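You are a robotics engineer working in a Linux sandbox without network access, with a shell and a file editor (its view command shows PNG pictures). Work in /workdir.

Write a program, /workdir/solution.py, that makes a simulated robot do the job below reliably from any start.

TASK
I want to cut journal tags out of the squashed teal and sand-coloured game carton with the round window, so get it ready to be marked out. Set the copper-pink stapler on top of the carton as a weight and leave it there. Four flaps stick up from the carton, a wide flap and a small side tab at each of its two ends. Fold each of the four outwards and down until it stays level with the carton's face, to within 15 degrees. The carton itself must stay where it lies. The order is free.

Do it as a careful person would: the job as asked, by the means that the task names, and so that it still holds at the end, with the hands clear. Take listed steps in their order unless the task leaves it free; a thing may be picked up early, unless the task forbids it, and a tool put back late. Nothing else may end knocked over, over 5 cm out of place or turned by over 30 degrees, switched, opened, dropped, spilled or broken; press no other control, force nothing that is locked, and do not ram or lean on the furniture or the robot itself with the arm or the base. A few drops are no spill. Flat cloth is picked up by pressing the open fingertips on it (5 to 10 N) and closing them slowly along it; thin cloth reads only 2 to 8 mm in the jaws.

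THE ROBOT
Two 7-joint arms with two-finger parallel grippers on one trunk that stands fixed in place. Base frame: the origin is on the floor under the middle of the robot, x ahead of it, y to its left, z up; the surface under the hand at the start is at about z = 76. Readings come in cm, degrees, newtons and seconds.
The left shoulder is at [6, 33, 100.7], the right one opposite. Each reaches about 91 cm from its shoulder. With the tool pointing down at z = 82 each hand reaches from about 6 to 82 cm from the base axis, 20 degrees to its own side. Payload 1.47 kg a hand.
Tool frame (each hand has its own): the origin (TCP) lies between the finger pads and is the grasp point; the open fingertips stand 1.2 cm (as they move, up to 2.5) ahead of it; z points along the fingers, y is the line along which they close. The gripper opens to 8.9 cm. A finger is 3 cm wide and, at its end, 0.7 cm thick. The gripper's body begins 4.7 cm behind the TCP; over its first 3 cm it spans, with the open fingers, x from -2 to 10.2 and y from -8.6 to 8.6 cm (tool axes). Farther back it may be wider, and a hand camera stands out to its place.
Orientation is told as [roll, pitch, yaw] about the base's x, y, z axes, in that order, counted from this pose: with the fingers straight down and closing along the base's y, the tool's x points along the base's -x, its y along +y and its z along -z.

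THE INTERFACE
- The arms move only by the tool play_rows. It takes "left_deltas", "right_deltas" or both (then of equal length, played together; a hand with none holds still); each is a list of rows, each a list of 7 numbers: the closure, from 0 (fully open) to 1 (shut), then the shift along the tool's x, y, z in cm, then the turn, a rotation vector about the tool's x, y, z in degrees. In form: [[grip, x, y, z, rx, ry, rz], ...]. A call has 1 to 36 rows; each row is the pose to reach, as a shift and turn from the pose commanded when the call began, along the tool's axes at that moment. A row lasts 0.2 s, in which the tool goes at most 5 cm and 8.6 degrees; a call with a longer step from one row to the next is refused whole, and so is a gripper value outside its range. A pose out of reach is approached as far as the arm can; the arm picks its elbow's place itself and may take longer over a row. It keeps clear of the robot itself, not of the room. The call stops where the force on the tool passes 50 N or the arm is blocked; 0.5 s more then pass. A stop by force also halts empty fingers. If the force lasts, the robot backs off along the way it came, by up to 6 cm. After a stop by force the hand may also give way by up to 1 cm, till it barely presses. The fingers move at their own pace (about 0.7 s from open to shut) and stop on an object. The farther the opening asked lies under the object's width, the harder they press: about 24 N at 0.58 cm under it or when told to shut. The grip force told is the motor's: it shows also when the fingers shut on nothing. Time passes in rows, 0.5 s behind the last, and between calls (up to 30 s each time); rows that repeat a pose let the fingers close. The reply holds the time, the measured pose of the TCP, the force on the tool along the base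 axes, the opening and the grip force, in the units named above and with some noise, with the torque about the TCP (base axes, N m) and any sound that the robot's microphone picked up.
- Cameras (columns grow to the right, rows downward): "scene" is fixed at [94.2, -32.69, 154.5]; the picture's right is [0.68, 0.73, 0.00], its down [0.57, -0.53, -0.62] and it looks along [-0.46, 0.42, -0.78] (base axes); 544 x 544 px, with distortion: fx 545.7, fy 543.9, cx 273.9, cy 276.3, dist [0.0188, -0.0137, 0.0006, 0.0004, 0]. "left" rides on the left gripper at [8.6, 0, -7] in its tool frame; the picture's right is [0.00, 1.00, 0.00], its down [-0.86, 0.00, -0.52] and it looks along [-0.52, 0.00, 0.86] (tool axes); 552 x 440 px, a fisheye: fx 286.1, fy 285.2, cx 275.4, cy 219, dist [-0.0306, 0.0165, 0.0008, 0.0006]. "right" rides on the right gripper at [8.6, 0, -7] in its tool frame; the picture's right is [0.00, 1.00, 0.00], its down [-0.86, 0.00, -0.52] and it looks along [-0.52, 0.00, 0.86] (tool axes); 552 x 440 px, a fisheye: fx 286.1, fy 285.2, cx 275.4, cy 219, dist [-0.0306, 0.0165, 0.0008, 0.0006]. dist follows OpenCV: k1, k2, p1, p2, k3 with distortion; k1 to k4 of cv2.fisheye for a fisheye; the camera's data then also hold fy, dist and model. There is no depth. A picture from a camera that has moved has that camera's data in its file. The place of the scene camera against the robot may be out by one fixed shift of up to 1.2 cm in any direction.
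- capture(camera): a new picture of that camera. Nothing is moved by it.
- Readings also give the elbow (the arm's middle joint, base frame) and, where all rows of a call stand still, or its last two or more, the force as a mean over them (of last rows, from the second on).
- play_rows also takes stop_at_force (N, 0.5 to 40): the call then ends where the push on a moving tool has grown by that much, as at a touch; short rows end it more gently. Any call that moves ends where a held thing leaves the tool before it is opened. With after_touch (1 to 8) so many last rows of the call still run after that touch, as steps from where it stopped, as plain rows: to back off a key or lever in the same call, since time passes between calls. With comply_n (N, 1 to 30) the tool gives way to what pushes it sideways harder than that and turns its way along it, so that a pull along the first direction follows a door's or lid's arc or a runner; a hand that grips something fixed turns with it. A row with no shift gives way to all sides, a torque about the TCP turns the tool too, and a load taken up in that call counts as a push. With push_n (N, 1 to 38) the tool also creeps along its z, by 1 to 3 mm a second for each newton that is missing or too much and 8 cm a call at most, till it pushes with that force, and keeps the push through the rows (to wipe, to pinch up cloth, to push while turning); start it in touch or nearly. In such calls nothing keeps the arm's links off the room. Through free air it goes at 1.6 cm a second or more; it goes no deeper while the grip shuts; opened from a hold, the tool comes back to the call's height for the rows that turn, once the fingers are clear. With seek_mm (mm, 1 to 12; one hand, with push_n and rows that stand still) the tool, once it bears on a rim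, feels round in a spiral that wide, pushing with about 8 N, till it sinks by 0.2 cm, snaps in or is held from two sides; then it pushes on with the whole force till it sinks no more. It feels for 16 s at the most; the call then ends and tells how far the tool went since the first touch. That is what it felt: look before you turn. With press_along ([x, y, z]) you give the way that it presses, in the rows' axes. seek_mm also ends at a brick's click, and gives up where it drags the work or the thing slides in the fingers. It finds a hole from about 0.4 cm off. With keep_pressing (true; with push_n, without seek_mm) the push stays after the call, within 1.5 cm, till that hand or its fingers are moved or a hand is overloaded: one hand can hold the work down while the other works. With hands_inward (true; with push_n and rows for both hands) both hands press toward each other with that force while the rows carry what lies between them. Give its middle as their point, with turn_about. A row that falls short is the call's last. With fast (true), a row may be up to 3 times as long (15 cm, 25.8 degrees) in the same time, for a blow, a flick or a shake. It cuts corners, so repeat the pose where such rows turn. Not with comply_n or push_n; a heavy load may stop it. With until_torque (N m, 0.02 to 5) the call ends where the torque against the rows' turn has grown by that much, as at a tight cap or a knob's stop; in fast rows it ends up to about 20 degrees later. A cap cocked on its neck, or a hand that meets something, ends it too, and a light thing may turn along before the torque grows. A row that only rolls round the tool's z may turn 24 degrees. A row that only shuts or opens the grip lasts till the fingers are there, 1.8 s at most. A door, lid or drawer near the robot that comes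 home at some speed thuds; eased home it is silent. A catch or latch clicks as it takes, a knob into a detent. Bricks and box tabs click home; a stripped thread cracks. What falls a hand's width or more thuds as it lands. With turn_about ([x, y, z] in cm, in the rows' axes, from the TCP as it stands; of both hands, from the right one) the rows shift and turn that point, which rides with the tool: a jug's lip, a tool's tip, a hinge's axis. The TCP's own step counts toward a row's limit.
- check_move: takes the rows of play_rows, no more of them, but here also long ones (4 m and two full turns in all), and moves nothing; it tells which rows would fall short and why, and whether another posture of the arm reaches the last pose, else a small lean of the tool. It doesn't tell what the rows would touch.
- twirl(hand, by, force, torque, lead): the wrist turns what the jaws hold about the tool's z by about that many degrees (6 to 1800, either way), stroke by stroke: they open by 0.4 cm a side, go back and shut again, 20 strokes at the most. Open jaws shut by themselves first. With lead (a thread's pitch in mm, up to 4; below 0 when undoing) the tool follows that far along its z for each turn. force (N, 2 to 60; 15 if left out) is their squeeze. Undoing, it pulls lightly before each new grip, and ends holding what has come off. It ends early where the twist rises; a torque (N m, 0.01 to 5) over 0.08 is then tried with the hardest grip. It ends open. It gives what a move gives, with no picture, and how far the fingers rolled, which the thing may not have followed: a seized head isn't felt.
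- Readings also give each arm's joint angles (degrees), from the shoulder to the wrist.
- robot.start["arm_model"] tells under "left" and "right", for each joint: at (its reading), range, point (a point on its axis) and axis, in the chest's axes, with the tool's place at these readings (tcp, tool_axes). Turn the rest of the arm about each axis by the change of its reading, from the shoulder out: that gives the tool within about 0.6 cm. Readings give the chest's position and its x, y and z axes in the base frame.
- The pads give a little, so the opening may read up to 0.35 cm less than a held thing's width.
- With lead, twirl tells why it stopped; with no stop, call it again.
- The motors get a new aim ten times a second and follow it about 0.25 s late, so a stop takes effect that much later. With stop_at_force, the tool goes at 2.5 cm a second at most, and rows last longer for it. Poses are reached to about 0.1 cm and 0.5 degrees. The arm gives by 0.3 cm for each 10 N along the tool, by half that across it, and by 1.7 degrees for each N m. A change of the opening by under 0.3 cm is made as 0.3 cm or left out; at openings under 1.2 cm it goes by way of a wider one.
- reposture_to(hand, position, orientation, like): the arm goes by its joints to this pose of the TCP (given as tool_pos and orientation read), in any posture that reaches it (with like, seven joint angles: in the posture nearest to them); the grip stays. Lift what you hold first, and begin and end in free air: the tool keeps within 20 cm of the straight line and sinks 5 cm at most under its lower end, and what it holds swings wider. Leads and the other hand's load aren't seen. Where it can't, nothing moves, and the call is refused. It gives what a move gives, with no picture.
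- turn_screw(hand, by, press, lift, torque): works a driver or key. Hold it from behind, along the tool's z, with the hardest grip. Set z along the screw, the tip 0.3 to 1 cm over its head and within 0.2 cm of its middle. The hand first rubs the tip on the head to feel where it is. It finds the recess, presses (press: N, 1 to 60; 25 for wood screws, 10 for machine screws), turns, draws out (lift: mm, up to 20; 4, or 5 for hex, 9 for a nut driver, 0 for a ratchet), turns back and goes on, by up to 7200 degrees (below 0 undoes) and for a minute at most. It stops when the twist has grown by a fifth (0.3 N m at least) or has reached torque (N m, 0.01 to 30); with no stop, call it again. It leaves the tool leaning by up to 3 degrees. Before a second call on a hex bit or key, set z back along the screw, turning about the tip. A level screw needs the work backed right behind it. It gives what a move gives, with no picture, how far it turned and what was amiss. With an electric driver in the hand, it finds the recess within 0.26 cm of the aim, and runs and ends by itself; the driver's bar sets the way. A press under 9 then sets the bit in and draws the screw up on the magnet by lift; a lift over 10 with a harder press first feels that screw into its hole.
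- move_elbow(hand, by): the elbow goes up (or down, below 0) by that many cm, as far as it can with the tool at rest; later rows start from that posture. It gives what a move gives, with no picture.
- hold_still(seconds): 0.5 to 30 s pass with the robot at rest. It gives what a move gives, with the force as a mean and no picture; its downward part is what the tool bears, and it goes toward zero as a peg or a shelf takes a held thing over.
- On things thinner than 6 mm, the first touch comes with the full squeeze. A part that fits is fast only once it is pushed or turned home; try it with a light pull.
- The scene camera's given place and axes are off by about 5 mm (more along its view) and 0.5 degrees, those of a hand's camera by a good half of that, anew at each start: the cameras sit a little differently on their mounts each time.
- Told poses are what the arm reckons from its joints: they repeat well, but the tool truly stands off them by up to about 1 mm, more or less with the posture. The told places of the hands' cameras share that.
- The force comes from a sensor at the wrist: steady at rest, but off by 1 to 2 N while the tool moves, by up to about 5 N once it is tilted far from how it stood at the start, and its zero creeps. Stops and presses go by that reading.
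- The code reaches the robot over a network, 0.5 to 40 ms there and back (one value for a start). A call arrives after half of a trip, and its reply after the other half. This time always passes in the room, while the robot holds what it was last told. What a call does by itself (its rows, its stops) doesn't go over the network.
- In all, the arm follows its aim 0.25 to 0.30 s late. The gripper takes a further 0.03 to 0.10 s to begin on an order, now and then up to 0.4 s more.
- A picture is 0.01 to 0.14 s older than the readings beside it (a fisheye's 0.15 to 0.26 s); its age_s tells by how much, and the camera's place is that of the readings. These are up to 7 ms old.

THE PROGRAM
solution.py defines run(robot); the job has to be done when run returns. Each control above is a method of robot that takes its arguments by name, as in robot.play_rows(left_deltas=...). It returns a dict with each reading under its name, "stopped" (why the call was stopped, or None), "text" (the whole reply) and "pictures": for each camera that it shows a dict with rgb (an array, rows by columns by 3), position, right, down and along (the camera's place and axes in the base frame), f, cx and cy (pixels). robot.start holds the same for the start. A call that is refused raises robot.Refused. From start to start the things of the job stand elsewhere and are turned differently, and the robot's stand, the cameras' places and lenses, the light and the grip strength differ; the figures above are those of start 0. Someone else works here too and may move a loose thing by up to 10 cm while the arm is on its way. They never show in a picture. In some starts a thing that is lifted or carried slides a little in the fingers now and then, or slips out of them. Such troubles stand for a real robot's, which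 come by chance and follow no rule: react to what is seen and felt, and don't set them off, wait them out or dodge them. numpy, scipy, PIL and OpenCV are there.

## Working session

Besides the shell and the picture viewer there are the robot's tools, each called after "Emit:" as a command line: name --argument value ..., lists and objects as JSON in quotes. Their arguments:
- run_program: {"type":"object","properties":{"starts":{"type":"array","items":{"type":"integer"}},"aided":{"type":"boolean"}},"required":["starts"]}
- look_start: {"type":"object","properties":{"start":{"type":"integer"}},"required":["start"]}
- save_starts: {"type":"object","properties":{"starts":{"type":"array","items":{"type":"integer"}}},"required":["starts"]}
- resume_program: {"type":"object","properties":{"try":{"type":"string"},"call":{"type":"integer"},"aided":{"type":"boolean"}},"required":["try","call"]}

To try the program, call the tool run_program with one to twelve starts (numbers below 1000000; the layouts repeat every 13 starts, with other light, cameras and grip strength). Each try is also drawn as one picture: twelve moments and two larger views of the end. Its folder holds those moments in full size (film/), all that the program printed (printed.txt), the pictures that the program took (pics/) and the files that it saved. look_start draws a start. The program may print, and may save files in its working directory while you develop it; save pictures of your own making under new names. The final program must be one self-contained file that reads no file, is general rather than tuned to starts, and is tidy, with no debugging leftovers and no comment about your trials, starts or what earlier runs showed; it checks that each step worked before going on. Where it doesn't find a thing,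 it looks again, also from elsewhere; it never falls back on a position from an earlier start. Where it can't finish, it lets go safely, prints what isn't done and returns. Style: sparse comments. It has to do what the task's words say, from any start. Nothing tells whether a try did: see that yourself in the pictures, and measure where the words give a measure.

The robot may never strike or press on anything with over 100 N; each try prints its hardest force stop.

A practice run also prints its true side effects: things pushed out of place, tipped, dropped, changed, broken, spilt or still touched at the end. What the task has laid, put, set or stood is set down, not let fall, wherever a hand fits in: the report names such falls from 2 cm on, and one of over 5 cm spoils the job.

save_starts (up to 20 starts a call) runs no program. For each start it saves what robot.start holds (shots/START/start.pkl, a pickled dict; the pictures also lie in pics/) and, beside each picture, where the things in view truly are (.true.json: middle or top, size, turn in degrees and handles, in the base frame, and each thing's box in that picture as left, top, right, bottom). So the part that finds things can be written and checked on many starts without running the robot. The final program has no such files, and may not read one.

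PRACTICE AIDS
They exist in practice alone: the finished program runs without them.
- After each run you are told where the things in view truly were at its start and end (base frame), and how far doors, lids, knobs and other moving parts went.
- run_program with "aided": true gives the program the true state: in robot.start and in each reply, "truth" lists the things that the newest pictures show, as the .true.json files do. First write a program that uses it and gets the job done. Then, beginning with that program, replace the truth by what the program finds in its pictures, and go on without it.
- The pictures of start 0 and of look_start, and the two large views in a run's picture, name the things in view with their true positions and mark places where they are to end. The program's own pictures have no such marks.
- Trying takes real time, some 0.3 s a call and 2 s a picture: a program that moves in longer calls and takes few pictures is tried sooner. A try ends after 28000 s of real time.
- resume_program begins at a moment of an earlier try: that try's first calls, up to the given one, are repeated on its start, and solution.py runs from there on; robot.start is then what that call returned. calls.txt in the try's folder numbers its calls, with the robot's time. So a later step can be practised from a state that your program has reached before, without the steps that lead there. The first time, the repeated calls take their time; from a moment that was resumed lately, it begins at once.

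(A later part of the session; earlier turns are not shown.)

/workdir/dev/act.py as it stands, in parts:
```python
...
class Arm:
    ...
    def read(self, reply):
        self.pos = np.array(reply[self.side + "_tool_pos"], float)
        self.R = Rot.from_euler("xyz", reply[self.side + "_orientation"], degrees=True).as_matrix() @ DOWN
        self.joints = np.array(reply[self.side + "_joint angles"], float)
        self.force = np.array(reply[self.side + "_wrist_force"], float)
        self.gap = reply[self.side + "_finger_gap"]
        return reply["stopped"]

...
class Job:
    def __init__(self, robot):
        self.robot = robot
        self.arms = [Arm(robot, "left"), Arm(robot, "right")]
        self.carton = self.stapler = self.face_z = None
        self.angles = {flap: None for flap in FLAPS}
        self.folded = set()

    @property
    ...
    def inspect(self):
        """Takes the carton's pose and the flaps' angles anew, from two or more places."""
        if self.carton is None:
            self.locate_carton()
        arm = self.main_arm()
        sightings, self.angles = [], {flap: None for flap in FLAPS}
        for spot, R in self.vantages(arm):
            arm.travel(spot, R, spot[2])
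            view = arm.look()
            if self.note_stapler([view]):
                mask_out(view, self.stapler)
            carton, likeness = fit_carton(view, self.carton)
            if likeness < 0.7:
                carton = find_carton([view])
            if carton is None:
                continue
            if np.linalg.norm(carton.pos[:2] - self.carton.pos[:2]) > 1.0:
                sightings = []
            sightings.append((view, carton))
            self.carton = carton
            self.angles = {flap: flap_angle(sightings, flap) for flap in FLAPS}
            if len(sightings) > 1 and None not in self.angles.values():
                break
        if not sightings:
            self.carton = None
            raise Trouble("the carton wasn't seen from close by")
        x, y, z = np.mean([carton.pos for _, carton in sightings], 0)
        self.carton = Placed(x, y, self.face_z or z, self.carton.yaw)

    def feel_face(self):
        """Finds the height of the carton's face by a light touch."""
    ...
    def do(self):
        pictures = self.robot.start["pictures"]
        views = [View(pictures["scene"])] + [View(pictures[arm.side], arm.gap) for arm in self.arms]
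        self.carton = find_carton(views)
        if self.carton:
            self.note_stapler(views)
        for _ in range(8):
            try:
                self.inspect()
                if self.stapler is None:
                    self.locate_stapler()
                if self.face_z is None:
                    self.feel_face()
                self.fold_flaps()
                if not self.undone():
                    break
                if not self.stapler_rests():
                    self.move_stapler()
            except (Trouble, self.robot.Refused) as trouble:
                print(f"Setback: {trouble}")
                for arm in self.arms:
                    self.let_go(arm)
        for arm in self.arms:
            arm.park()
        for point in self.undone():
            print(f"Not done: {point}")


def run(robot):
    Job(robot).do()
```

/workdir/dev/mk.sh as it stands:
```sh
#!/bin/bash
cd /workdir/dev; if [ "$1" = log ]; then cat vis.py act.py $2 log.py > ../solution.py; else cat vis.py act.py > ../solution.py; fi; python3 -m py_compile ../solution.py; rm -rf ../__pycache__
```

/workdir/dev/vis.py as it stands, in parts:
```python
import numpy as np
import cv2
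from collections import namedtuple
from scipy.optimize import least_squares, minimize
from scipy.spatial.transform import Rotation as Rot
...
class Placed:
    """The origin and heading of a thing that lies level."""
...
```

```bash
cd /workdir/dev; python3 - <<'E'
a=open('act.py').read(); v=open('vis.py').read()
def sub(s,old,new):
    assert s.count(old)==1,(old,s.count(old)); return s.replace(old,new)
a=sub(a,"        self.folded = set()\n","        self.folded, self.carton_places = set(), []\n")
a=sub(a,"        self.carton = Placed(x, y, self.face_z or z, self.carton.yaw)\n","        self.carton = Placed(x, y, self.face_z or z, self.carton.yaw)\n        self.carton_places.append((x, y))\n")
a=sub(a,'''            print(f"Not done: {point}")
''','''            print(f"Not done: {point}")
        if any(np.linalg.norm(np.subtract(place, self.carton_places[0])) > 2 for place in self.carton_places[-1:]):
            print("Not done: the carton didn't stay where it lay")
''')
a=a.replace('''        if any(np.linalg.norm(np.subtract(place, self.carton_places[0])) > 2 for place in self.carton_places[-1:]):''','''        if self.carton_places and np.linalg.norm(self.carton_places[-1] - self.carton_places[0]) > 2:''').replace("self.carton_places.append((x, y))","self.carton_places.append(np.array([x, y]))")
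v=sub(v,'''import numpy as np
import cv2
from collections import namedtuple
''','''"""Folds the game carton's four flaps level and sets the stapler on it. Lengths in cm, angles in degrees."""
from collections import namedtuple

import cv2
import numpy as np
''')
open('act.py','w').write(a); open('vis.py','w').write(v)
E
./mk.sh; python3 -m pyflakes ../solution.py 2>&1 | head; python3 - <<'E'
import ast,re
s=open('/workdir/solution.py').read(); t=ast.parse(s)
names=[n.name for n in ast.walk(t) if isinstance(n,(ast.FunctionDef,ast.ClassDef))]+[x.id for n in t.body if isinstance(n,ast.Assign) for tg in n.targets for x in ast.walk(tg) if isinstance(x,ast.Name)]
print('unused:',[n for n in names if len(re.findall(r'\b'+n+r'\b',s))<2])
print('lines',len(s.split('\n')),'max len',max(map(len,s.split('\n'))))
print([l.strip()[:90] for l in s.split('\n') if re.search(r'open\(|truth|pickle|print\(|#',l)])
E
cp ../solution.py final_v1.py
```

```text
python3.13: No module named pyflakes
unused: ['run']
lines 813 max len 142
['# Carton frame: origin in the middle of the main face, x to the sand end, y away from the ', '# outline: the corners of the part in the ground colour, out from the hinge and along it; ', '# Stapler frame: origin under the middle of its base, x to the jaws.', 'def carton_print(step):', 'FINE_PRINT, COARSE_PRINT = carton_print(0.2), carton_print(0.5)', '# The shut hand as boxes in the tool frame: fingers, knuckles, links, body, plug, camera, ', "# Places in the carton's frame. The stapler rests over the part of the face that is backed", "# No halt over the carton's overhanging side, where the stapler couldn't be set down.", 'print(f"Setback: {trouble}")', 'print(f"Not done: {point}")', 'print("Not done: the carton didn\'t stay where it lay")']
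```

Emit:
run_program --starts '[100,101,102,103,104,105,106,107,108,109,110,111]'

```text
start 100: the program ran to its end; ended at 167 s after 109 calls; force stops 0; side effects: none; picture: runs/020_start100/film.png
truly, at the start (base frame, cm): rose-gold stapler middle [30.5, -2.0, 77.4], turned 79.0 degrees; flattened game carton middle [67.4, -1.2, 77.0], turned -90.0 degrees; barcode flap of the game carton middle [55.4, 0.4, 80.7], turned to 70.0 degrees (shut -5.0, open 150.0); blue side tab of the game carton middle [57.7, -8.4, 78.6], turned to 70.0 degrees (shut -5.0, open 150.0); top flap of the game carton middle [78.1, 2.1, 81.4], turned to 70.0 degrees (shut -5.0, open 150.0); sand side tab of the game carton middle [78.6, -6.6, 78.6], turned to 70.0 degrees (shut -5.0, open 150.0); blank manila tag middle [56.0, 20.0, 76.0], turned -84.0 degrees; long white offcut middle [57.4, 8.6, 76.0], turned -89.0 degrees; blank ivory tag middle [70.0, 21.0, 76.0], turned -98.0 degrees; blank sage tag middle [71.0, 29.0, 76.0], turned -86.0 degrees; cap of the glue pen middle [63.5, -31.9, 87.1], turned -116.0 degrees; stapler arm middle [30.6, -1.2, 80.7], turned to -0.0 degrees (shut 0.0, open 7.0); cream hang card with a checked header middle [57.7, -20.5, 76.2], turned -85.0 degrees; glue pen middle [63.6, -31.8, 81.8], turned -116.0 degrees; staple magazine middle [30.5, -2.0, 78.6], turned to -0.0 degrees (shut 0.0, open 4.0); plain white card middle [60.3, -19.3, 76.0], turned -97.0 degrees
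truly, at the end (base frame, cm): rose-gold stapler middle [67.8, -0.8, 79.3], turned 4.0 degrees; flattened game carton middle [67.4, -1.2, 77.0], turned -90.0 degrees; barcode flap of the game carton middle [53.7, 0.3, 77.6], turned to 7.8 degrees (shut -5.0, open 150.0); blue side tab of the game carton middle [56.5, -8.2, 77.3], turned to 6.1 degrees (shut -5.0, open 150.0); top flap of the game carton middle [80.8, 2.1, 78.3], turned to 1.7 degrees (shut -5.0, open 150.0); sand side tab of the game carton middle [79.5, -6.0, 77.4], turned to 6.1 degrees (shut -5.0, open 150.0); cap of the glue pen middle [63.5, -31.9, 87.1], turned -116.0 degrees; glue pen middle [63.6, -31.8, 81.8], turned -116.0 degrees; brown kraft card middle [61.0, -38.9, 76.0], turned -56.0 degrees; blank manila tag middle [56.0, 20.0, 76.0], turned -84.0 degrees; strip of white gauze middle [49.5, -63.0, 76.1], its own corners [[47.3, -56.0, 76.1], [48.1, -70.5, 76.0], [51.7, -70.3, 76.0], [50.7, -55.6, 76.2]], 96% lying open; cream hang card with a checked header middle [57.7, -20.5, 76.2], turned -85.0 degrees; aged tan card middle [63.9, -31.5, 76.1], turned -135.0 degrees; strip of tape backing middle [66.2, -32.7, 76.2], its own corners [[65.3, -31.5, 76.3], [66.3, -34.2, 76.2], [67.1, -34.0, 76.2], [65.9, -31.2, 76.3]], 100% lying open; plain white card middle [60.3, -19.3, 76.0], turned -97.0 degrees; pale yellow card middle [67.2, -47.8, 76.0], turned -96.0 degrees
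truly, parts that move: barcode flap of the game carton turns from -5 (shut) to 150 (open) degrees: 70 at the start, 7.8 to 70 on the way, 7.8 at the end; blue side tab of the game carton turns from -5 (shut) to 150 (open) degrees: 70 at the start, 6.1 to 70 on the way, 6.1 at the end; top flap of the game carton turns from -5 (shut) to 150 (open) degrees: 70 at the start, 1.7 to 70 on the way, 1.7 at the end; sand side tab of the game carton turns from -5 (shut) to 150 (open) degrees: 70 at the start, 6.1 to 70 on the way, 6.1 at the end; stapler arm turns from 0 (shut) to 7 (open) degrees: -0 at the start, -0 to -0 on the way, -0 at the end; staple magazine turns from 0 (shut) to 4 (open) degrees: -0 at the start, -0 to -0 on the way, -0 at the end
Setback: the stapler isn't between the fingers

start 101: the program ran to its end; ended at 133 s after 82 calls; force stops 0; side effects: none; picture: runs/020_start101/film.png
truly, at the start (base frame, cm): rose-gold stapler middle [28.3, 12.9, 77.4], turned -109.0 degrees; flattened game carton middle [67.4, -1.2, 77.0], turned -90.0 degrees; barcode flap of the game carton middle [55.4, 0.4, 80.7], turned to 70.0 degrees (shut -5.0, open 150.0); blue side tab of the game carton middle [57.7, -8.4, 78.6], turned to 70.0 degrees (shut -5.0, open 150.0); top flap of the game carton middle [78.1, 2.1, 81.4], turned to 70.0 degrees (shut -5.0, open 150.0); sand side tab of the game carton middle [78.6, -6.6, 78.6], turned to 70.0 degrees (shut -5.0, open 150.0); stapler arm middle [28.0, 12.1, 80.7], turned to -0.0 degrees (shut 0.0, open 7.0); staple magazine middle [28.3, 12.8, 78.6], turned to -0.0 degrees (shut 0.0, open 4.0); blank manila tag middle [56.0, 20.0, 76.0], turned -84.0 degrees; cap of the glue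 pen middle [63.5, -31.9, 87.1], turned -116.0 degrees; long white offcut middle [57.4, 8.6, 76.0], turned -89.0 degrees; cream hang card with a checked header middle [57.7, -20.5, 76.2], turned -85.0 degrees; glue pen middle [63.6, -31.8, 81.8], turned -116.0 degrees; plain white card middle [60.3, -19.3, 76.0], turned -97.0 degrees; aged tan card middle [63.9, -31.5, 76.1], turned -135.0 degrees; blank ivory tag middle [70.0, 21.0, 76.0], turned -98.0 degrees
truly, at the end (base frame, cm): rose-gold stapler middle [68.1, -0.7, 79.3], turned -176.0 degrees; flattened game carton middle [67.4, -1.3, 77.0], turned -90.0 degrees; barcode flap of the game carton middle [53.7, 0.1, 77.6], turned to 7.7 degrees (shut -5.0, open 150.0); blue side tab of the game carton middle [56.6, -8.3, 77.3], turned to 6.4 degrees (shut -5.0, open 150.0); top flap of the game carton middle [80.8, 2.3, 78.3], turned to 2.0 degrees (shut -5.0, open 150.0); sand side tab of the game carton middle [79.5, -5.9, 77.3], turned to 2.6 degrees (shut -5.0, open 150.0); cap of the glue pen middle [63.5, -31.9, 87.1], turned -116.0 degrees; glue pen middle [63.6, -31.8, 81.8], turned -116.0 degrees; brown kraft card middle [61.0, -38.9, 76.0], turned -56.0 degrees; strip of white gauze middle [49.5, -63.0, 76.1], its own corners [[47.3, -56.0, 76.1], [48.1, -70.5, 76.0], [51.7, -70.3, 76.0], [50.7, -55.6, 76.2]], 96% lying open; blank manila tag middle [56.0, 20.0, 76.0], turned -84.0 degrees; cream hang card with a checked header middle [57.7, -20.5, 76.2], turned -85.0 degrees; aged tan card middle [63.9, -31.5, 76.1], turned -135.0 degrees; strip of tape backing middle [66.2, -32.7, 76.2], its own corners [[65.3, -31.5, 76.3], [66.3, -34.2, 76.2], [67.1, -34.0, 76.2], [65.9, -31.2, 76.3]], 100%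 lying open; plain white card middle [60.3, -19.3, 76.0], turned -97.0 degrees; pale yellow card middle [67.2, -47.8, 76.0], turned -96.0 degrees
truly, parts that move: barcode flap of the game carton turns from -5 (shut) to 150 (open) degrees: 70 at the start, 7.7 to 70 on the way, 7.7 at the end; blue side tab of the game carton turns from -5 (shut) to 150 (open) degrees: 70 at the start, 6.4 to 70 on the way, 6.4 at the end; top flap of the game carton turns from -5 (shut) to 150 (open) degrees: 70 at the start, 2 to 70 on the way, 2 at the end; sand side tab of the game carton turns from -5 (shut) to 150 (open) degrees: 70 at the start, 2.6 to 70 on the way, 2.6 at the end; stapler arm turns from 0 (shut) to 7 (open) degrees: -0 at the start, -0 to -0 on the way, -0 at the end; staple magazine turns from 0 (shut) to 4 (open) degrees: -0 at the start, -0 to -0 on the way, -0 at the end

start 102: the program ran to its end; ended at 150 s after 91 calls; force stops 0; side effects: none; picture: runs/020_start102/film.png
truly, at the start (base frame, cm): rose-gold stapler middle [40.1, -9.9, 77.4], turned 158.0 degrees; flattened game carton middle [72.4, -1.2, 77.0], turned -90.0 degrees; barcode flap of the game carton middle [60.4, 0.4, 80.7], turned to 70.0 degrees (shut -5.0, open 150.0); blue side tab of the game carton middle [62.7, -8.4, 78.6], turned to 70.0 degrees (shut -5.0, open 150.0); top flap of the game carton middle [83.1, 2.1, 81.4], turned to 70.0 degrees (shut -5.0, open 150.0); sand side tab of the game carton middle [83.6, -6.6, 78.6], turned to 70.0 degrees (shut -5.0, open 150.0); stapler arm middle [39.3, -9.7, 80.7], turned to -0.0 degrees (shut 0.0, open 7.0); staple magazine middle [40.0, -9.9, 78.6], turned to -0.0 degrees (shut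 0.0, open 4.0); cap of the glue pen middle [68.5, -31.9, 87.1], turned -116.0 degrees; cream hang card with a checked header middle [62.7, -20.5, 76.2], turned -85.0 degrees; glue pen middle [68.6, -31.8, 81.8], turned -116.0 degrees; blank manila tag middle [61.0, 20.0, 76.0], turned -84.0 degrees; plain white card middle [65.3, -19.3, 76.0], turned -97.0 degrees; long white offcut middle [62.4, 8.6, 76.0], turned -89.0 degrees; aged tan card middle [68.9, -31.5, 76.1], turned -135.0 degrees; brown kraft card middle [66.0, -38.9, 76.0], turned -56.0 degrees
truly, at the end (base frame, cm): rose-gold stapler middle [72.9, -1.0, 79.3], turned -176.0 degrees; flattened game carton middle [72.4, -1.2, 77.0], turned -90.0 degrees; barcode flap of the game carton middle [58.7, 0.3, 77.6], turned to 7.4 degrees (shut -5.0, open 150.0); blue side tab of the game carton middle [61.6, -8.1, 77.3], turned to 7.6 degrees (shut -5.0, open 150.0); top flap of the game carton middle [85.8, 2.2, 78.3], turned to 1.9 degrees (shut -5.0, open 150.0); sand side tab of the game carton middle [84.5, -6.0, 77.3], turned to 4.2 degrees (shut -5.0, open 150.0); cap of the glue pen middle [68.5, -31.9, 87.1], turned -116.0 degrees; glue pen middle [68.6, -31.8, 81.8], turned -116.0 degrees; brown kraft card middle [66.0, -38.9, 76.0], turned -56.0 degrees; strip of white gauze middle [54.5, -63.0, 76.1], its own corners [[52.3, -56.0, 76.1], [53.1, -70.5, 76.0], [56.7, -70.3, 76.0], [55.7, -55.6, 76.2]], 96% lying open; blank manila tag middle [61.0, 20.0, 76.0], turned -84.0 degrees; cream hang card with a checked header middle [62.7, -20.5, 76.2], turned -85.0 degrees; aged tan card middle [68.9, -31.5, 76.1], turned -135.0 degrees; plain white card middle [65.3, -19.3, 76.0], turned -97.0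 degrees; strip of tape backing middle [71.2, -32.7, 76.2], its own corners [[70.3, -31.5, 76.3], [71.3, -34.2, 76.2], [72.1, -34.0, 76.2], [70.9, -31.2, 76.3]], 100% lying open
truly, parts that move: barcode flap of the game carton turns from -5 (shut) to 150 (open) degrees: 70 at the start, 7.4 to 70 on the way, 7.4 at the end; blue side tab of the game carton turns from -5 (shut) to 150 (open) degrees: 70 at the start, 7.6 to 70 on the way, 7.6 at the end; top flap of the game carton turns from -5 (shut) to 150 (open) degrees: 70 at the start, 1.9 to 70 on the way, 1.9 at the end; sand side tab of the game carton turns from -5 (shut) to 150 (open) degrees: 70 at the start, 4.2 to 70 on the way, 4.2 at the end; stapler arm turns from 0 (shut) to 7 (open) degrees: -0 at the start, -0 to -0 on the way, -0 at the end; staple magazine turns from 0 (shut) to 4 (open) degrees: -0 at the start, -0 to 0.1 on the way, -0 at the end

start 103: the program ran to its end; ended at 143 s after 93 calls; force stops 0; side effects: none; picture: runs/020_start103/film.png
truly, at the start (base frame, cm): rose-gold stapler middle [24.9, -6.7, 77.4], turned -114.0 degrees; flattened game carton middle [67.4, -1.2, 77.0], turned -90.0 degrees; barcode flap of the game carton middle [55.4, 0.4, 80.7], turned to 70.0 degrees (shut -5.0, open 150.0); blue side tab of the game carton middle [57.7, -8.4, 78.6], turned to 70.0 degrees (shut -5.0, open 150.0); top flap of the game carton middle [78.1, 2.1, 81.4], turned to 70.0 degrees (shut -5.0, open 150.0); sand side tab of the game carton middle [78.6, -6.6, 78.6], turned to 70.0 degrees (shut -5.0, open 150.0); cap of the glue pen middle [63.5, -31.9, 87.1], turned -116.0 degrees; blank manila tag middle [56.0, 20.0, 76.0], turned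 -84.0 degrees; blank ivory tag middle [70.0, 21.0, 76.0], turned -98.0 degrees; blank sage tag middle [71.0, 29.0, 76.0], turned -86.0 degrees; glue pen middle [63.6, -31.8, 81.8], turned -116.0 degrees; long white offcut middle [57.4, 8.6, 76.0], turned -89.0 degrees; cream hang card with a checked header middle [57.7, -20.5, 76.2], turned -85.0 degrees; plain white card middle [60.3, -19.3, 76.0], turned -97.0 degrees; aged tan card middle [63.9, -31.5, 76.1], turned -135.0 degrees; brown kraft card middle [61.0, -38.9, 76.0], turned -56.0 degrees
truly, at the end (base frame, cm): rose-gold stapler middle [68.0, -0.8, 79.3], turned -176.0 degrees; flattened game carton middle [67.4, -1.2, 77.0], turned -90.0 degrees; barcode flap of the game carton middle [53.8, 0.2, 77.6], turned to 7.2 degrees (shut -5.0, open 150.0); blue side tab of the game carton middle [56.6, -8.2, 77.3], turned to 4.9 degrees (shut -5.0, open 150.0); top flap of the game carton middle [80.8, 2.2, 78.3], turned to 1.6 degrees (shut -5.0, open 150.0); sand side tab of the game carton middle [79.6, -5.9, 77.3], turned to 4.6 degrees (shut -5.0, open 150.0); cap of the glue pen middle [63.5, -31.9, 87.1], turned -116.0 degrees; glue pen middle [63.6, -31.8, 81.8], turned -116.0 degrees; brown kraft card middle [61.0, -38.9, 76.0], turned -56.0 degrees; strip of white gauze middle [49.5, -63.0, 76.1], its own corners [[47.3, -56.0, 76.1], [48.1, -70.5, 76.0], [51.7, -70.3, 76.0], [50.7, -55.6, 76.2]], 96% lying open; blank manila tag middle [56.0, 20.0, 76.0], turned -84.0 degrees; cream hang card with a checked header middle [57.7, -20.5, 76.2], turned -85.0 degrees; aged tan card middle [63.9, -31.5, 76.1], turned -135.0 degrees; strip of tape backing middle [66.2, -32.7, 76.2], its own corners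 [[65.3, -31.5, 76.3], [66.3, -34.2, 76.2], [67.1, -34.0, 76.2], [65.9, -31.2, 76.3]], 100% lying open; plain white card middle [60.3, -19.3, 76.0], turned -97.0 degrees; pale yellow card middle [67.2, -47.8, 76.0], turned -96.0 degrees
truly, parts that move: barcode flap of the game carton turns from -5 (shut) to 150 (open) degrees: 70 at the start, 7.2 to 70 on the way, 7.2 at the end; blue side tab of the game carton turns from -5 (shut) to 150 (open) degrees: 70 at the start, 4.9 to 70 on the way, 4.9 at the end; top flap of the game carton turns from -5 (shut) to 150 (open) degrees: 70 at the start, 1.6 to 70 on the way, 1.6 at the end; sand side tab of the game carton turns from -5 (shut) to 150 (open) degrees: 70 at the start, 4.6 to 70 on the way, 4.6 at the end; staple magazine turns from 0 (shut) to 4 (open) degrees: -0 at the start, -0 to 0.1 on the way, -0 at the end; stapler arm turns from 0 (shut) to 7 (open) degrees: -0 at the start, -0 to -0 on the way, -0 at the end

start 104: the program ran to its end; ended at 139 s after 83 calls; force stops 0; side effects: none; picture: runs/020_start104/film.png
truly, at the start (base frame, cm): rose-gold stapler middle [47.4, 19.2, 77.4], turned 179.0 degrees; flattened game carton middle [72.4, -1.2, 77.0], turned -90.0 degrees; barcode flap of the game carton middle [60.4, 0.4, 80.7], turned to 70.0 degrees (shut -5.0, open 150.0); blue side tab of the game carton middle [62.7, -8.4, 78.6], turned to 70.0 degrees (shut -5.0, open 150.0); top flap of the game carton middle [83.1, 2.1, 81.4], turned to 70.0 degrees (shut -5.0, open 150.0); sand side tab of the game carton middle [83.6, -6.6, 78.6], turned to 70.0 degrees (shut -5.0, open 150.0); stapler arm middle [46.6, 19.2, 80.7], turned to -0.0 degrees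 (shut 0.0, open 7.0); staple magazine middle [47.4, 19.2, 78.6], turned to -0.0 degrees (shut 0.0, open 4.0); cream hang card with a checked header middle [62.7, -20.5, 76.2], turned -85.0 degrees; cap of the glue pen middle [68.5, -31.9, 87.1], turned -116.0 degrees; plain white card middle [65.3, -19.3, 76.0], turned -97.0 degrees; glue pen middle [68.6, -31.8, 81.8], turned -116.0 degrees; blank manila tag middle [61.0, 20.0, 76.0], turned -84.0 degrees; windmill postage stamp middle [70.3, -17.3, 76.3], turned -86.0 degrees; long white offcut middle [62.4, 8.6, 76.0], turned -89.0 degrees; plum-headed sticker card sealed in its sleeve middle [72.4, -17.3, 76.1], turned -132.0 degrees
truly, at the end (base frame, cm): rose-gold stapler middle [73.3, -0.8, 79.3], turned -175.0 degrees; flattened game carton middle [72.4, -1.2, 77.0], turned -90.0 degrees; barcode flap of the game carton middle [58.8, 0.2, 77.6], turned to 7.4 degrees (shut -5.0, open 150.0); blue side tab of the game carton middle [61.7, -8.2, 77.3], turned to 8.3 degrees (shut -5.0, open 150.0); top flap of the game carton middle [85.9, 2.3, 78.2], turned to 0.6 degrees (shut -5.0, open 150.0); sand side tab of the game carton middle [84.6, -5.8, 77.1], turned to -3.0 degrees (shut -5.0, open 150.0); cap of the glue pen middle [68.5, -31.9, 87.1], turned -116.0 degrees; glue pen middle [68.6, -31.8, 81.8], turned -116.0 degrees; brown kraft card middle [66.0, -38.9, 76.0], turned -56.0 degrees; strip of white gauze middle [54.5, -63.0, 76.1], its own corners [[52.3, -56.0, 76.1], [53.1, -70.5, 76.0], [56.7, -70.3, 76.0], [55.7, -55.6, 76.2]], 96% lying open; blank manila tag middle [61.0, 20.0, 76.0], turned -84.0 degrees; cream hang card with a checked header middle [62.7, -20.5, 76.2], turned -85.0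 degrees; aged tan card middle [68.9, -31.5, 76.1], turned -135.0 degrees; plain white card middle [65.3, -19.3, 76.0], turned -97.0 degrees; strip of tape backing middle [71.2, -32.7, 76.2], its own corners [[70.3, -31.5, 76.3], [71.3, -34.2, 76.2], [72.1, -34.0, 76.2], [70.9, -31.2, 76.3]], 100% lying open
truly, parts that move: barcode flap of the game carton turns from -5 (shut) to 150 (open) degrees: 70 at the start, 7.4 to 70 on the way, 7.4 at the end; blue side tab of the game carton turns from -5 (shut) to 150 (open) degrees: 70 at the start, 8.3 to 70 on the way, 8.3 at the end; top flap of the game carton turns from -5 (shut) to 150 (open) degrees: 70 at the start, 0.6 to 70 on the way, 0.6 at the end; sand side tab of the game carton turns from -5 (shut) to 150 (open) degrees: 70 at the start, -3 to 70 on the way, -3 at the end; stapler arm turns from 0 (shut) to 7 (open) degrees: -0 at the start, -0 to -0 on the way, -0 at the end; staple magazine turns from 0 (shut) to 4 (open) degrees: -0 at the start, -0 to -0 on the way, -0 at the end

start 105: the program ran to its end; ended at 233 s after 149 calls; force stops 0; side effects: none; picture: runs/020_start105/film.png
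truly, at the start (base frame, cm): rose-gold stapler middle [47.0, -5.4, 77.4], turned 171.0 degrees; flattened game carton middle [72.4, -1.2, 77.0], turned -90.0 degrees; barcode flap of the game carton middle [60.4, 0.4, 80.7], turned to 70.0 degrees (shut -5.0, open 150.0); blue side tab of the game carton middle [62.7, -8.4, 78.6], turned to 70.0 degrees (shut -5.0, open 150.0); top flap of the game carton middle [83.1, 2.1, 81.4], turned to 70.0 degrees (shut -5.0, open 150.0); sand side tab of the game carton middle [83.6, -6.6, 78.6], turned to 70.0 degrees (shut -5.0, open 150.0); stapler arm middle [46.2, -5.2, 80.7], turned to -0.0 degrees (shut 0.0, open 7.0); blank manila tag middle [61.0, 20.0, 76.0], turned -84.0 degrees; staple magazine middle [46.9, -5.4, 78.6], turned to -0.0 degrees (shut 0.0, open 4.0); long white offcut middle [62.4, 8.6, 76.0], turned -89.0 degrees; cap of the glue pen middle [68.5, -31.9, 87.1], turned -116.0 degrees; cream hang card with a checked header middle [62.7, -20.5, 76.2], turned -85.0 degrees; glue pen middle [68.6, -31.8, 81.8], turned -116.0 degrees; plain white card middle [65.3, -19.3, 76.0], turned -97.0 degrees; blank ivory tag middle [75.0, 21.0, 76.0], turned -98.0 degrees; windmill postage stamp middle [70.3, -17.3, 76.3], turned -86.0 degrees
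truly, at the end (base frame, cm): rose-gold stapler middle [73.3, -1.3, 79.3], turned -176.0 degrees; flattened game carton middle [72.5, -1.2, 77.0], turned -90.0 degrees; barcode flap of the game carton middle [58.8, 0.3, 77.6], turned to 7.0 degrees (shut -5.0, open 150.0); blue side tab of the game carton middle [61.7, -8.1, 77.3], turned to 4.8 degrees (shut -5.0, open 150.0); top flap of the game carton middle [85.9, 2.2, 78.0], turned to -2.6 degrees (shut -5.0, open 150.0); sand side tab of the game carton middle [84.6, -5.9, 77.3], turned to 2.7 degrees (shut -5.0, open 150.0); cap of the glue pen middle [68.5, -31.9, 87.1], turned -116.0 degrees; glue pen middle [68.6, -31.8, 81.8], turned -116.0 degrees; brown kraft card middle [66.0, -38.9, 76.0], turned -56.0 degrees; strip of white gauze middle [54.5, -63.0, 76.1], its own corners [[52.3, -56.0, 76.1], [53.1, -70.5, 76.0], [56.7, -70.3, 76.0], [55.7, -55.6, 76.2]], 96% lying open; blank manila tag middle [61.0, 20.0, 76.0], turned -84.0 degrees; cream hang card with a checked header middle [62.7, -20.5, 76.2], turned -85.0 degrees; aged tan card middle [68.9, -31.5, 76.1], turned -135.0 degrees; plain white card middle [65.3, -19.3, 76.0], turned -97.0 degrees; strip of tape backing middle [71.2, -32.7, 76.2], its own corners [[70.3, -31.5, 76.3], [71.3, -34.2, 76.2], [72.1, -34.0, 76.2], [70.9, -31.2, 76.3]], 100% lying open
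truly, parts that move: barcode flap of the game carton turns from -5 (shut) to 150 (open) degrees: 70 at the start, 7 to 70 on the way, 7 at the end; blue side tab of the game carton turns from -5 (shut) to 150 (open) degrees: 70 at the start, 4.8 to 70 on the way, 4.8 at the end; top flap of the game carton turns from -5 (shut) to 150 (open) degrees: 70 at the start, -2.6 to 70 on the way, -2.6 at the end; sand side tab of the game carton turns from -5 (shut) to 150 (open) degrees: 70 at the start, 2.7 to 70 on the way, 2.7 at the end; stapler arm turns from 0 (shut) to 7 (open) degrees: -0 at the start, -0 to -0 on the way, -0 at the end; staple magazine turns from 0 (shut) to 4 (open) degrees: -0 at the start, -0 to -0 on the way, -0 at the end

start 106: the program ran to its end; ended at 147 s after 87 calls; force stops 0; side effects: none; picture: runs/020_start106/film.png
truly, at the start (base frame, cm): rose-gold stapler middle [25.6, 10.8, 77.4], turned 61.0 degrees; flattened game carton middle [67.4, -6.2, 77.0], turned -90.0 degrees; barcode flap of the game carton middle [55.4, -4.6, 80.7], turned to 70.0 degrees (shut -5.0, open 150.0); blue side tab of the game carton middle [57.7, -13.4, 78.6], turned to 70.0 degrees (shut -5.0, open 150.0); top flap of the game carton middle [78.1, -2.9, 81.4], turned to 70.0 degrees (shut -5.0, open 150.0); sand side tab of the game carton middle [78.6, -11.6, 78.6], turned to 70.0 degrees (shut -5.0, open 150.0); stapler arm middle [26.0, 11.5, 80.7], turned to -0.0 degrees (shut 0.0, open 7.0); blank manila tag middle [56.0, 15.0, 76.0], turned -84.0 degrees; staple magazine middle [25.6, 10.9, 78.6], turned to -0.0 degrees (shut 0.0, open 4.0); long white offcut middle [57.4, 3.6, 76.0], turned -89.0 degrees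; cap of the glue pen middle [63.5, -36.9, 87.1], turned -116.0 degrees; blank ivory tag middle [70.0, 16.0, 76.0], turned -98.0 degrees; cream hang card with a checked header middle [57.7, -25.5, 76.2], turned -85.0 degrees; blank sage tag middle [71.0, 24.0, 76.0], turned -86.0 degrees; glue pen middle [63.6, -36.8, 81.8], turned -116.0 degrees; plain white card middle [60.3, -24.3, 76.0], turned -97.0 degrees
truly, at the end (base frame, cm): rose-gold stapler middle [68.2, -5.8, 79.3], turned 4.0 degrees; flattened game carton middle [67.5, -6.2, 77.0], turned -91.0 degrees; barcode flap of the game carton middle [53.9, -4.6, 77.5], turned to 6.4 degrees (shut -5.0, open 150.0); blue side tab of the game carton middle [56.6, -13.0, 77.3], turned to 7.2 degrees (shut -5.0, open 150.0); top flap of the game carton middle [81.0, -2.9, 78.3], turned to 1.2 degrees (shut -5.0, open 150.0); sand side tab of the game carton middle [79.6, -11.0, 77.2], turned to 1.6 degrees (shut -5.0, open 150.0); cap of the glue pen middle [63.5, -36.9, 87.1], turned -116.0 degrees; glue pen middle [63.6, -36.8, 81.8], turned -116.0 degrees; brown kraft card middle [61.0, -43.9, 76.0], turned -56.0 degrees; cream hang card with a checked header middle [57.7, -25.5, 76.2], turned -85.0 degrees; aged tan card middle [63.9, -36.5, 76.1], turned -135.0 degrees; plain white card middle [60.3, -24.3, 76.0], turned -97.0 degrees; strip of tape backing middle [66.2, -37.7, 76.2], its own corners [[65.3, -36.5, 76.3], [66.3, -39.2, 76.2], [67.1, -39.0, 76.2], [65.9, -36.2, 76.3]], 100% lying open; blank manila tag middle [56.0, 15.0, 76.0], turned -84.0 degrees; strip of white gauze middle [49.5, -68.0, 76.1], its own corners [[47.3, -61.0, 76.1], [48.1, -75.5, 76.0], [51.7, -75.3, 76.0], [50.7,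 -60.6, 76.2]], 96% lying open; thin torn strip middle [69.2, -34.9, 76.0], its own corners [[67.9, -33.0, 76.0], [69.6, -37.3, 76.0], [69.9, -37.3, 76.0], [69.6, -34.7, 76.0]], 100% lying open
truly, parts that move: barcode flap of the game carton turns from -5 (shut) to 150 (open) degrees: 70 at the start, 6.4 to 70 on the way, 6.4 at the end; blue side tab of the game carton turns from -5 (shut) to 150 (open) degrees: 70 at the start, 7.2 to 70 on the way, 7.2 at the end; top flap of the game carton turns from -5 (shut) to 150 (open) degrees: 70 at the start, 1.2 to 70 on the way, 1.2 at the end; sand side tab of the game carton turns from -5 (shut) to 150 (open) degrees: 70 at the start, 1.6 to 70 on the way, 1.6 at the end; stapler arm turns from 0 (shut) to 7 (open) degrees: -0 at the start, -0 to -0 on the way, -0 at the end; staple magazine turns from 0 (shut) to 4 (open) degrees: -0 at the start, -0 to -0 on the way, -0 at the end

start 107: the program ran to its end; ended at 142 s after 86 calls; force stops 0; side effects: none; picture: runs/020_start107/film.png
truly, at the start (base frame, cm): rose-gold stapler middle [35.7, 11.5, 77.4], turned 155.0 degrees; flattened game carton middle [67.4, -1.2, 77.0], turned -90.0 degrees; barcode flap of the game carton middle [55.4, 0.4, 80.7], turned to 70.0 degrees (shut -5.0, open 150.0); blue side tab of the game carton middle [57.7, -8.4, 78.6], turned to 70.0 degrees (shut -5.0, open 150.0); top flap of the game carton middle [78.1, 2.1, 81.4], turned to 70.0 degrees (shut -5.0, open 150.0); sand side tab of the game carton middle [78.6, -6.6, 78.6], turned to 70.0 degrees (shut -5.0, open 150.0); stapler arm middle [34.9, 11.9, 80.7], turned to -0.0 degrees (shut 0.0, open 7.0); staple magazine middle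 [35.6, 11.6, 78.6], turned to -0.0 degrees (shut 0.0, open 4.0); cap of the glue pen middle [63.5, -31.9, 87.1], turned -116.0 degrees; cream hang card with a checked header middle [57.7, -20.5, 76.2], turned -85.0 degrees; glue pen middle [63.6, -31.8, 81.8], turned -116.0 degrees; plain white card middle [60.3, -19.3, 76.0], turned -97.0 degrees; blank manila tag middle [56.0, 20.0, 76.0], turned -84.0 degrees; long white offcut middle [57.4, 8.6, 76.0], turned -89.0 degrees; windmill postage stamp middle [65.3, -17.3, 76.3], turned -86.0 degrees; aged tan card middle [63.9, -31.5, 76.1], turned -135.0 degrees
truly, at the end (base frame, cm): rose-gold stapler middle [68.4, -0.6, 79.3], turned -176.0 degrees; flattened game carton middle [67.4, -1.2, 77.0], turned -90.0 degrees; barcode flap of the game carton middle [53.8, 0.3, 77.6], turned to 7.4 degrees (shut -5.0, open 150.0); blue side tab of the game carton middle [56.6, -8.1, 77.3], turned to 7.6 degrees (shut -5.0, open 150.0); top flap of the game carton middle [80.9, 2.2, 78.3], turned to 1.8 degrees (shut -5.0, open 150.0); sand side tab of the game carton middle [79.6, -5.9, 77.2], turned to -1.2 degrees (shut -5.0, open 150.0); cap of the glue pen middle [63.5, -31.9, 87.1], turned -116.0 degrees; glue pen middle [63.6, -31.8, 81.8], turned -116.0 degrees; brown kraft card middle [61.0, -38.9, 76.0], turned -56.0 degrees; blank manila tag middle [56.0, 20.0, 76.0], turned -84.0 degrees; strip of white gauze middle [49.5, -63.0, 76.1], its own corners [[47.3, -56.0, 76.1], [48.1, -70.5, 76.0], [51.7, -70.3, 76.0], [50.7, -55.6, 76.2]], 96% lying open; cream hang card with a checked header middle [57.7, -20.5, 76.2], turned -85.0 degrees; aged tan card middle [63.9, -31.5, 76.1], turned -135.0 degrees;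 strip of tape backing middle [66.2, -32.7, 76.2], its own corners [[65.3, -31.5, 76.3], [66.3, -34.2, 76.2], [67.1, -34.0, 76.2], [65.9, -31.2, 76.3]], 100% lying open; plain white card middle [60.3, -19.3, 76.0], turned -97.0 degrees; pale yellow card middle [67.2, -47.8, 76.0], turned -96.0 degrees
truly, parts that move: barcode flap of the game carton turns from -5 (shut) to 150 (open) degrees: 70 at the start, 7.4 to 70 on the way, 7.4 at the end; blue side tab of the game carton turns from -5 (shut) to 150 (open) degrees: 70 at the start, 7.6 to 70 on the way, 7.6 at the end; top flap of the game carton turns from -5 (shut) to 150 (open) degrees: 70 at the start, 1.8 to 70 on the way, 1.8 at the end; sand side tab of the game carton turns from -5 (shut) to 150 (open) degrees: 70 at the start, -1.2 to 70 on the way, -1.2 at the end; stapler arm turns from 0 (shut) to 7 (open) degrees: -0 at the start, -0 to -0 on the way, -0 at the end; staple magazine turns from 0 (shut) to 4 (open) degrees: -0 at the start, -0 to -0 on the way, -0 at the end

start 108: the program ran to its end; ended at 138 s after 87 calls; force stops 0; side effects: none; picture: runs/020_start108/film.png
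truly, at the start (base frame, cm): rose-gold stapler middle [40.2, 21.8, 77.4], turned -65.0 degrees; flattened game carton middle [67.4, 3.8, 77.0], turned -90.0 degrees; barcode flap of the game carton middle [55.4, 5.4, 80.7], turned to 70.0 degrees (shut -5.0, open 150.0); blue side tab of the game carton middle [57.7, -3.4, 78.6], turned to 70.0 degrees (shut -5.0, open 150.0); top flap of the game carton middle [78.1, 7.1, 81.4], turned to 70.0 degrees (shut -5.0, open 150.0); sand side tab of the game carton middle [78.6, -1.6, 78.6], turned to 70.0 degrees (shut -5.0, open 150.0); stapler arm middle [40.6, 21.1, 80.7], turned to -0.0 degrees (shut 0.0, open 7.0); staple magazine middle [40.3, 21.8, 78.6], turned to -0.0 degrees (shut 0.0, open 4.0); cap of the glue pen middle [63.5, -26.9, 87.1], turned -116.0 degrees; glue pen middle [63.6, -26.8, 81.8], turned -116.0 degrees; cream hang card with a checked header middle [57.7, -15.5, 76.2], turned -85.0 degrees; plain white card middle [60.3, -14.3, 76.0], turned -97.0 degrees; blank manila tag middle [56.0, 25.0, 76.0], turned -84.0 degrees; long white offcut middle [57.4, 13.6, 76.0], turned -89.0 degrees; aged tan card middle [63.9, -26.5, 76.1], turned -135.0 degrees; brown kraft card middle [61.0, -33.9, 76.0], turned -56.0 degrees
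truly, at the end (base frame, cm): rose-gold stapler middle [68.0, 4.1, 79.3], turned 4.0 degrees; flattened game carton middle [67.3, 3.7, 77.0], turned -91.0 degrees; barcode flap of the game carton middle [53.6, 5.3, 77.6], turned to 7.8 degrees (shut -5.0, open 150.0); blue side tab of the game carton middle [56.4, -3.1, 77.3], turned to 4.5 degrees (shut -5.0, open 150.0); top flap of the game carton middle [80.7, 7.0, 78.2], turned to 0.8 degrees (shut -5.0, open 150.0); sand side tab of the game carton middle [79.3, -1.1, 77.2], turned to 0.8 degrees (shut -5.0, open 150.0); cap of the glue pen middle [63.5, -26.9, 87.1], turned -116.0 degrees; blank manila tag middle [56.0, 25.0, 76.0], turned -84.0 degrees; glue pen middle [63.6, -26.8, 81.8], turned -116.0 degrees; brown kraft card middle [61.0, -33.9, 76.0], turned -56.0 degrees; aged tan card middle [63.9, -26.5, 76.1], turned -135.0 degrees; pale yellow card middle [67.2, -42.8, 76.0], turned -96.0 degrees; cream hang card with a checked header middle [57.7, -15.5, 76.2], turned -85.0 degrees; strip of tape backing middle [66.2, -27.7, 76.2], its own corners [[65.3, -26.5, 76.3], [66.3, -29.2, 76.2], [67.1, -29.0, 76.2], [65.9, -26.2, 76.3]], 100% lying open; long white offcut middle [57.4, 13.6, 76.0], turned -89.0 degrees; plain white card middle [60.3, -14.3, 76.0], turned -97.0 degrees
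truly, parts that move: barcode flap of the game carton turns from -5 (shut) to 150 (open) degrees: 70 at the start, 7.8 to 70 on the way, 7.8 at the end; blue side tab of the game carton turns from -5 (shut) to 150 (open) degrees: 70 at the start, 4.5 to 70 on the way, 4.5 at the end; top flap of the game carton turns from -5 (shut) to 150 (open) degrees: 70 at the start, 0.8 to 70 on the way, 0.8 at the end; sand side tab of the game carton turns from -5 (shut) to 150 (open) degrees: 70 at the start, 0.8 to 70 on the way, 0.8 at the end; stapler arm turns from 0 (shut) to 7 (open) degrees: -0 at the start, -0 to -0 on the way, -0 at the end; staple magazine turns from 0 (shut) to 4 (open) degrees: -0 at the start, -0 to -0 on the way, -0 at the end

start 109: the program ran to its end; ended at 169 s after 99 calls; force stops 0; side effects: none; picture: runs/020_start109/film.png
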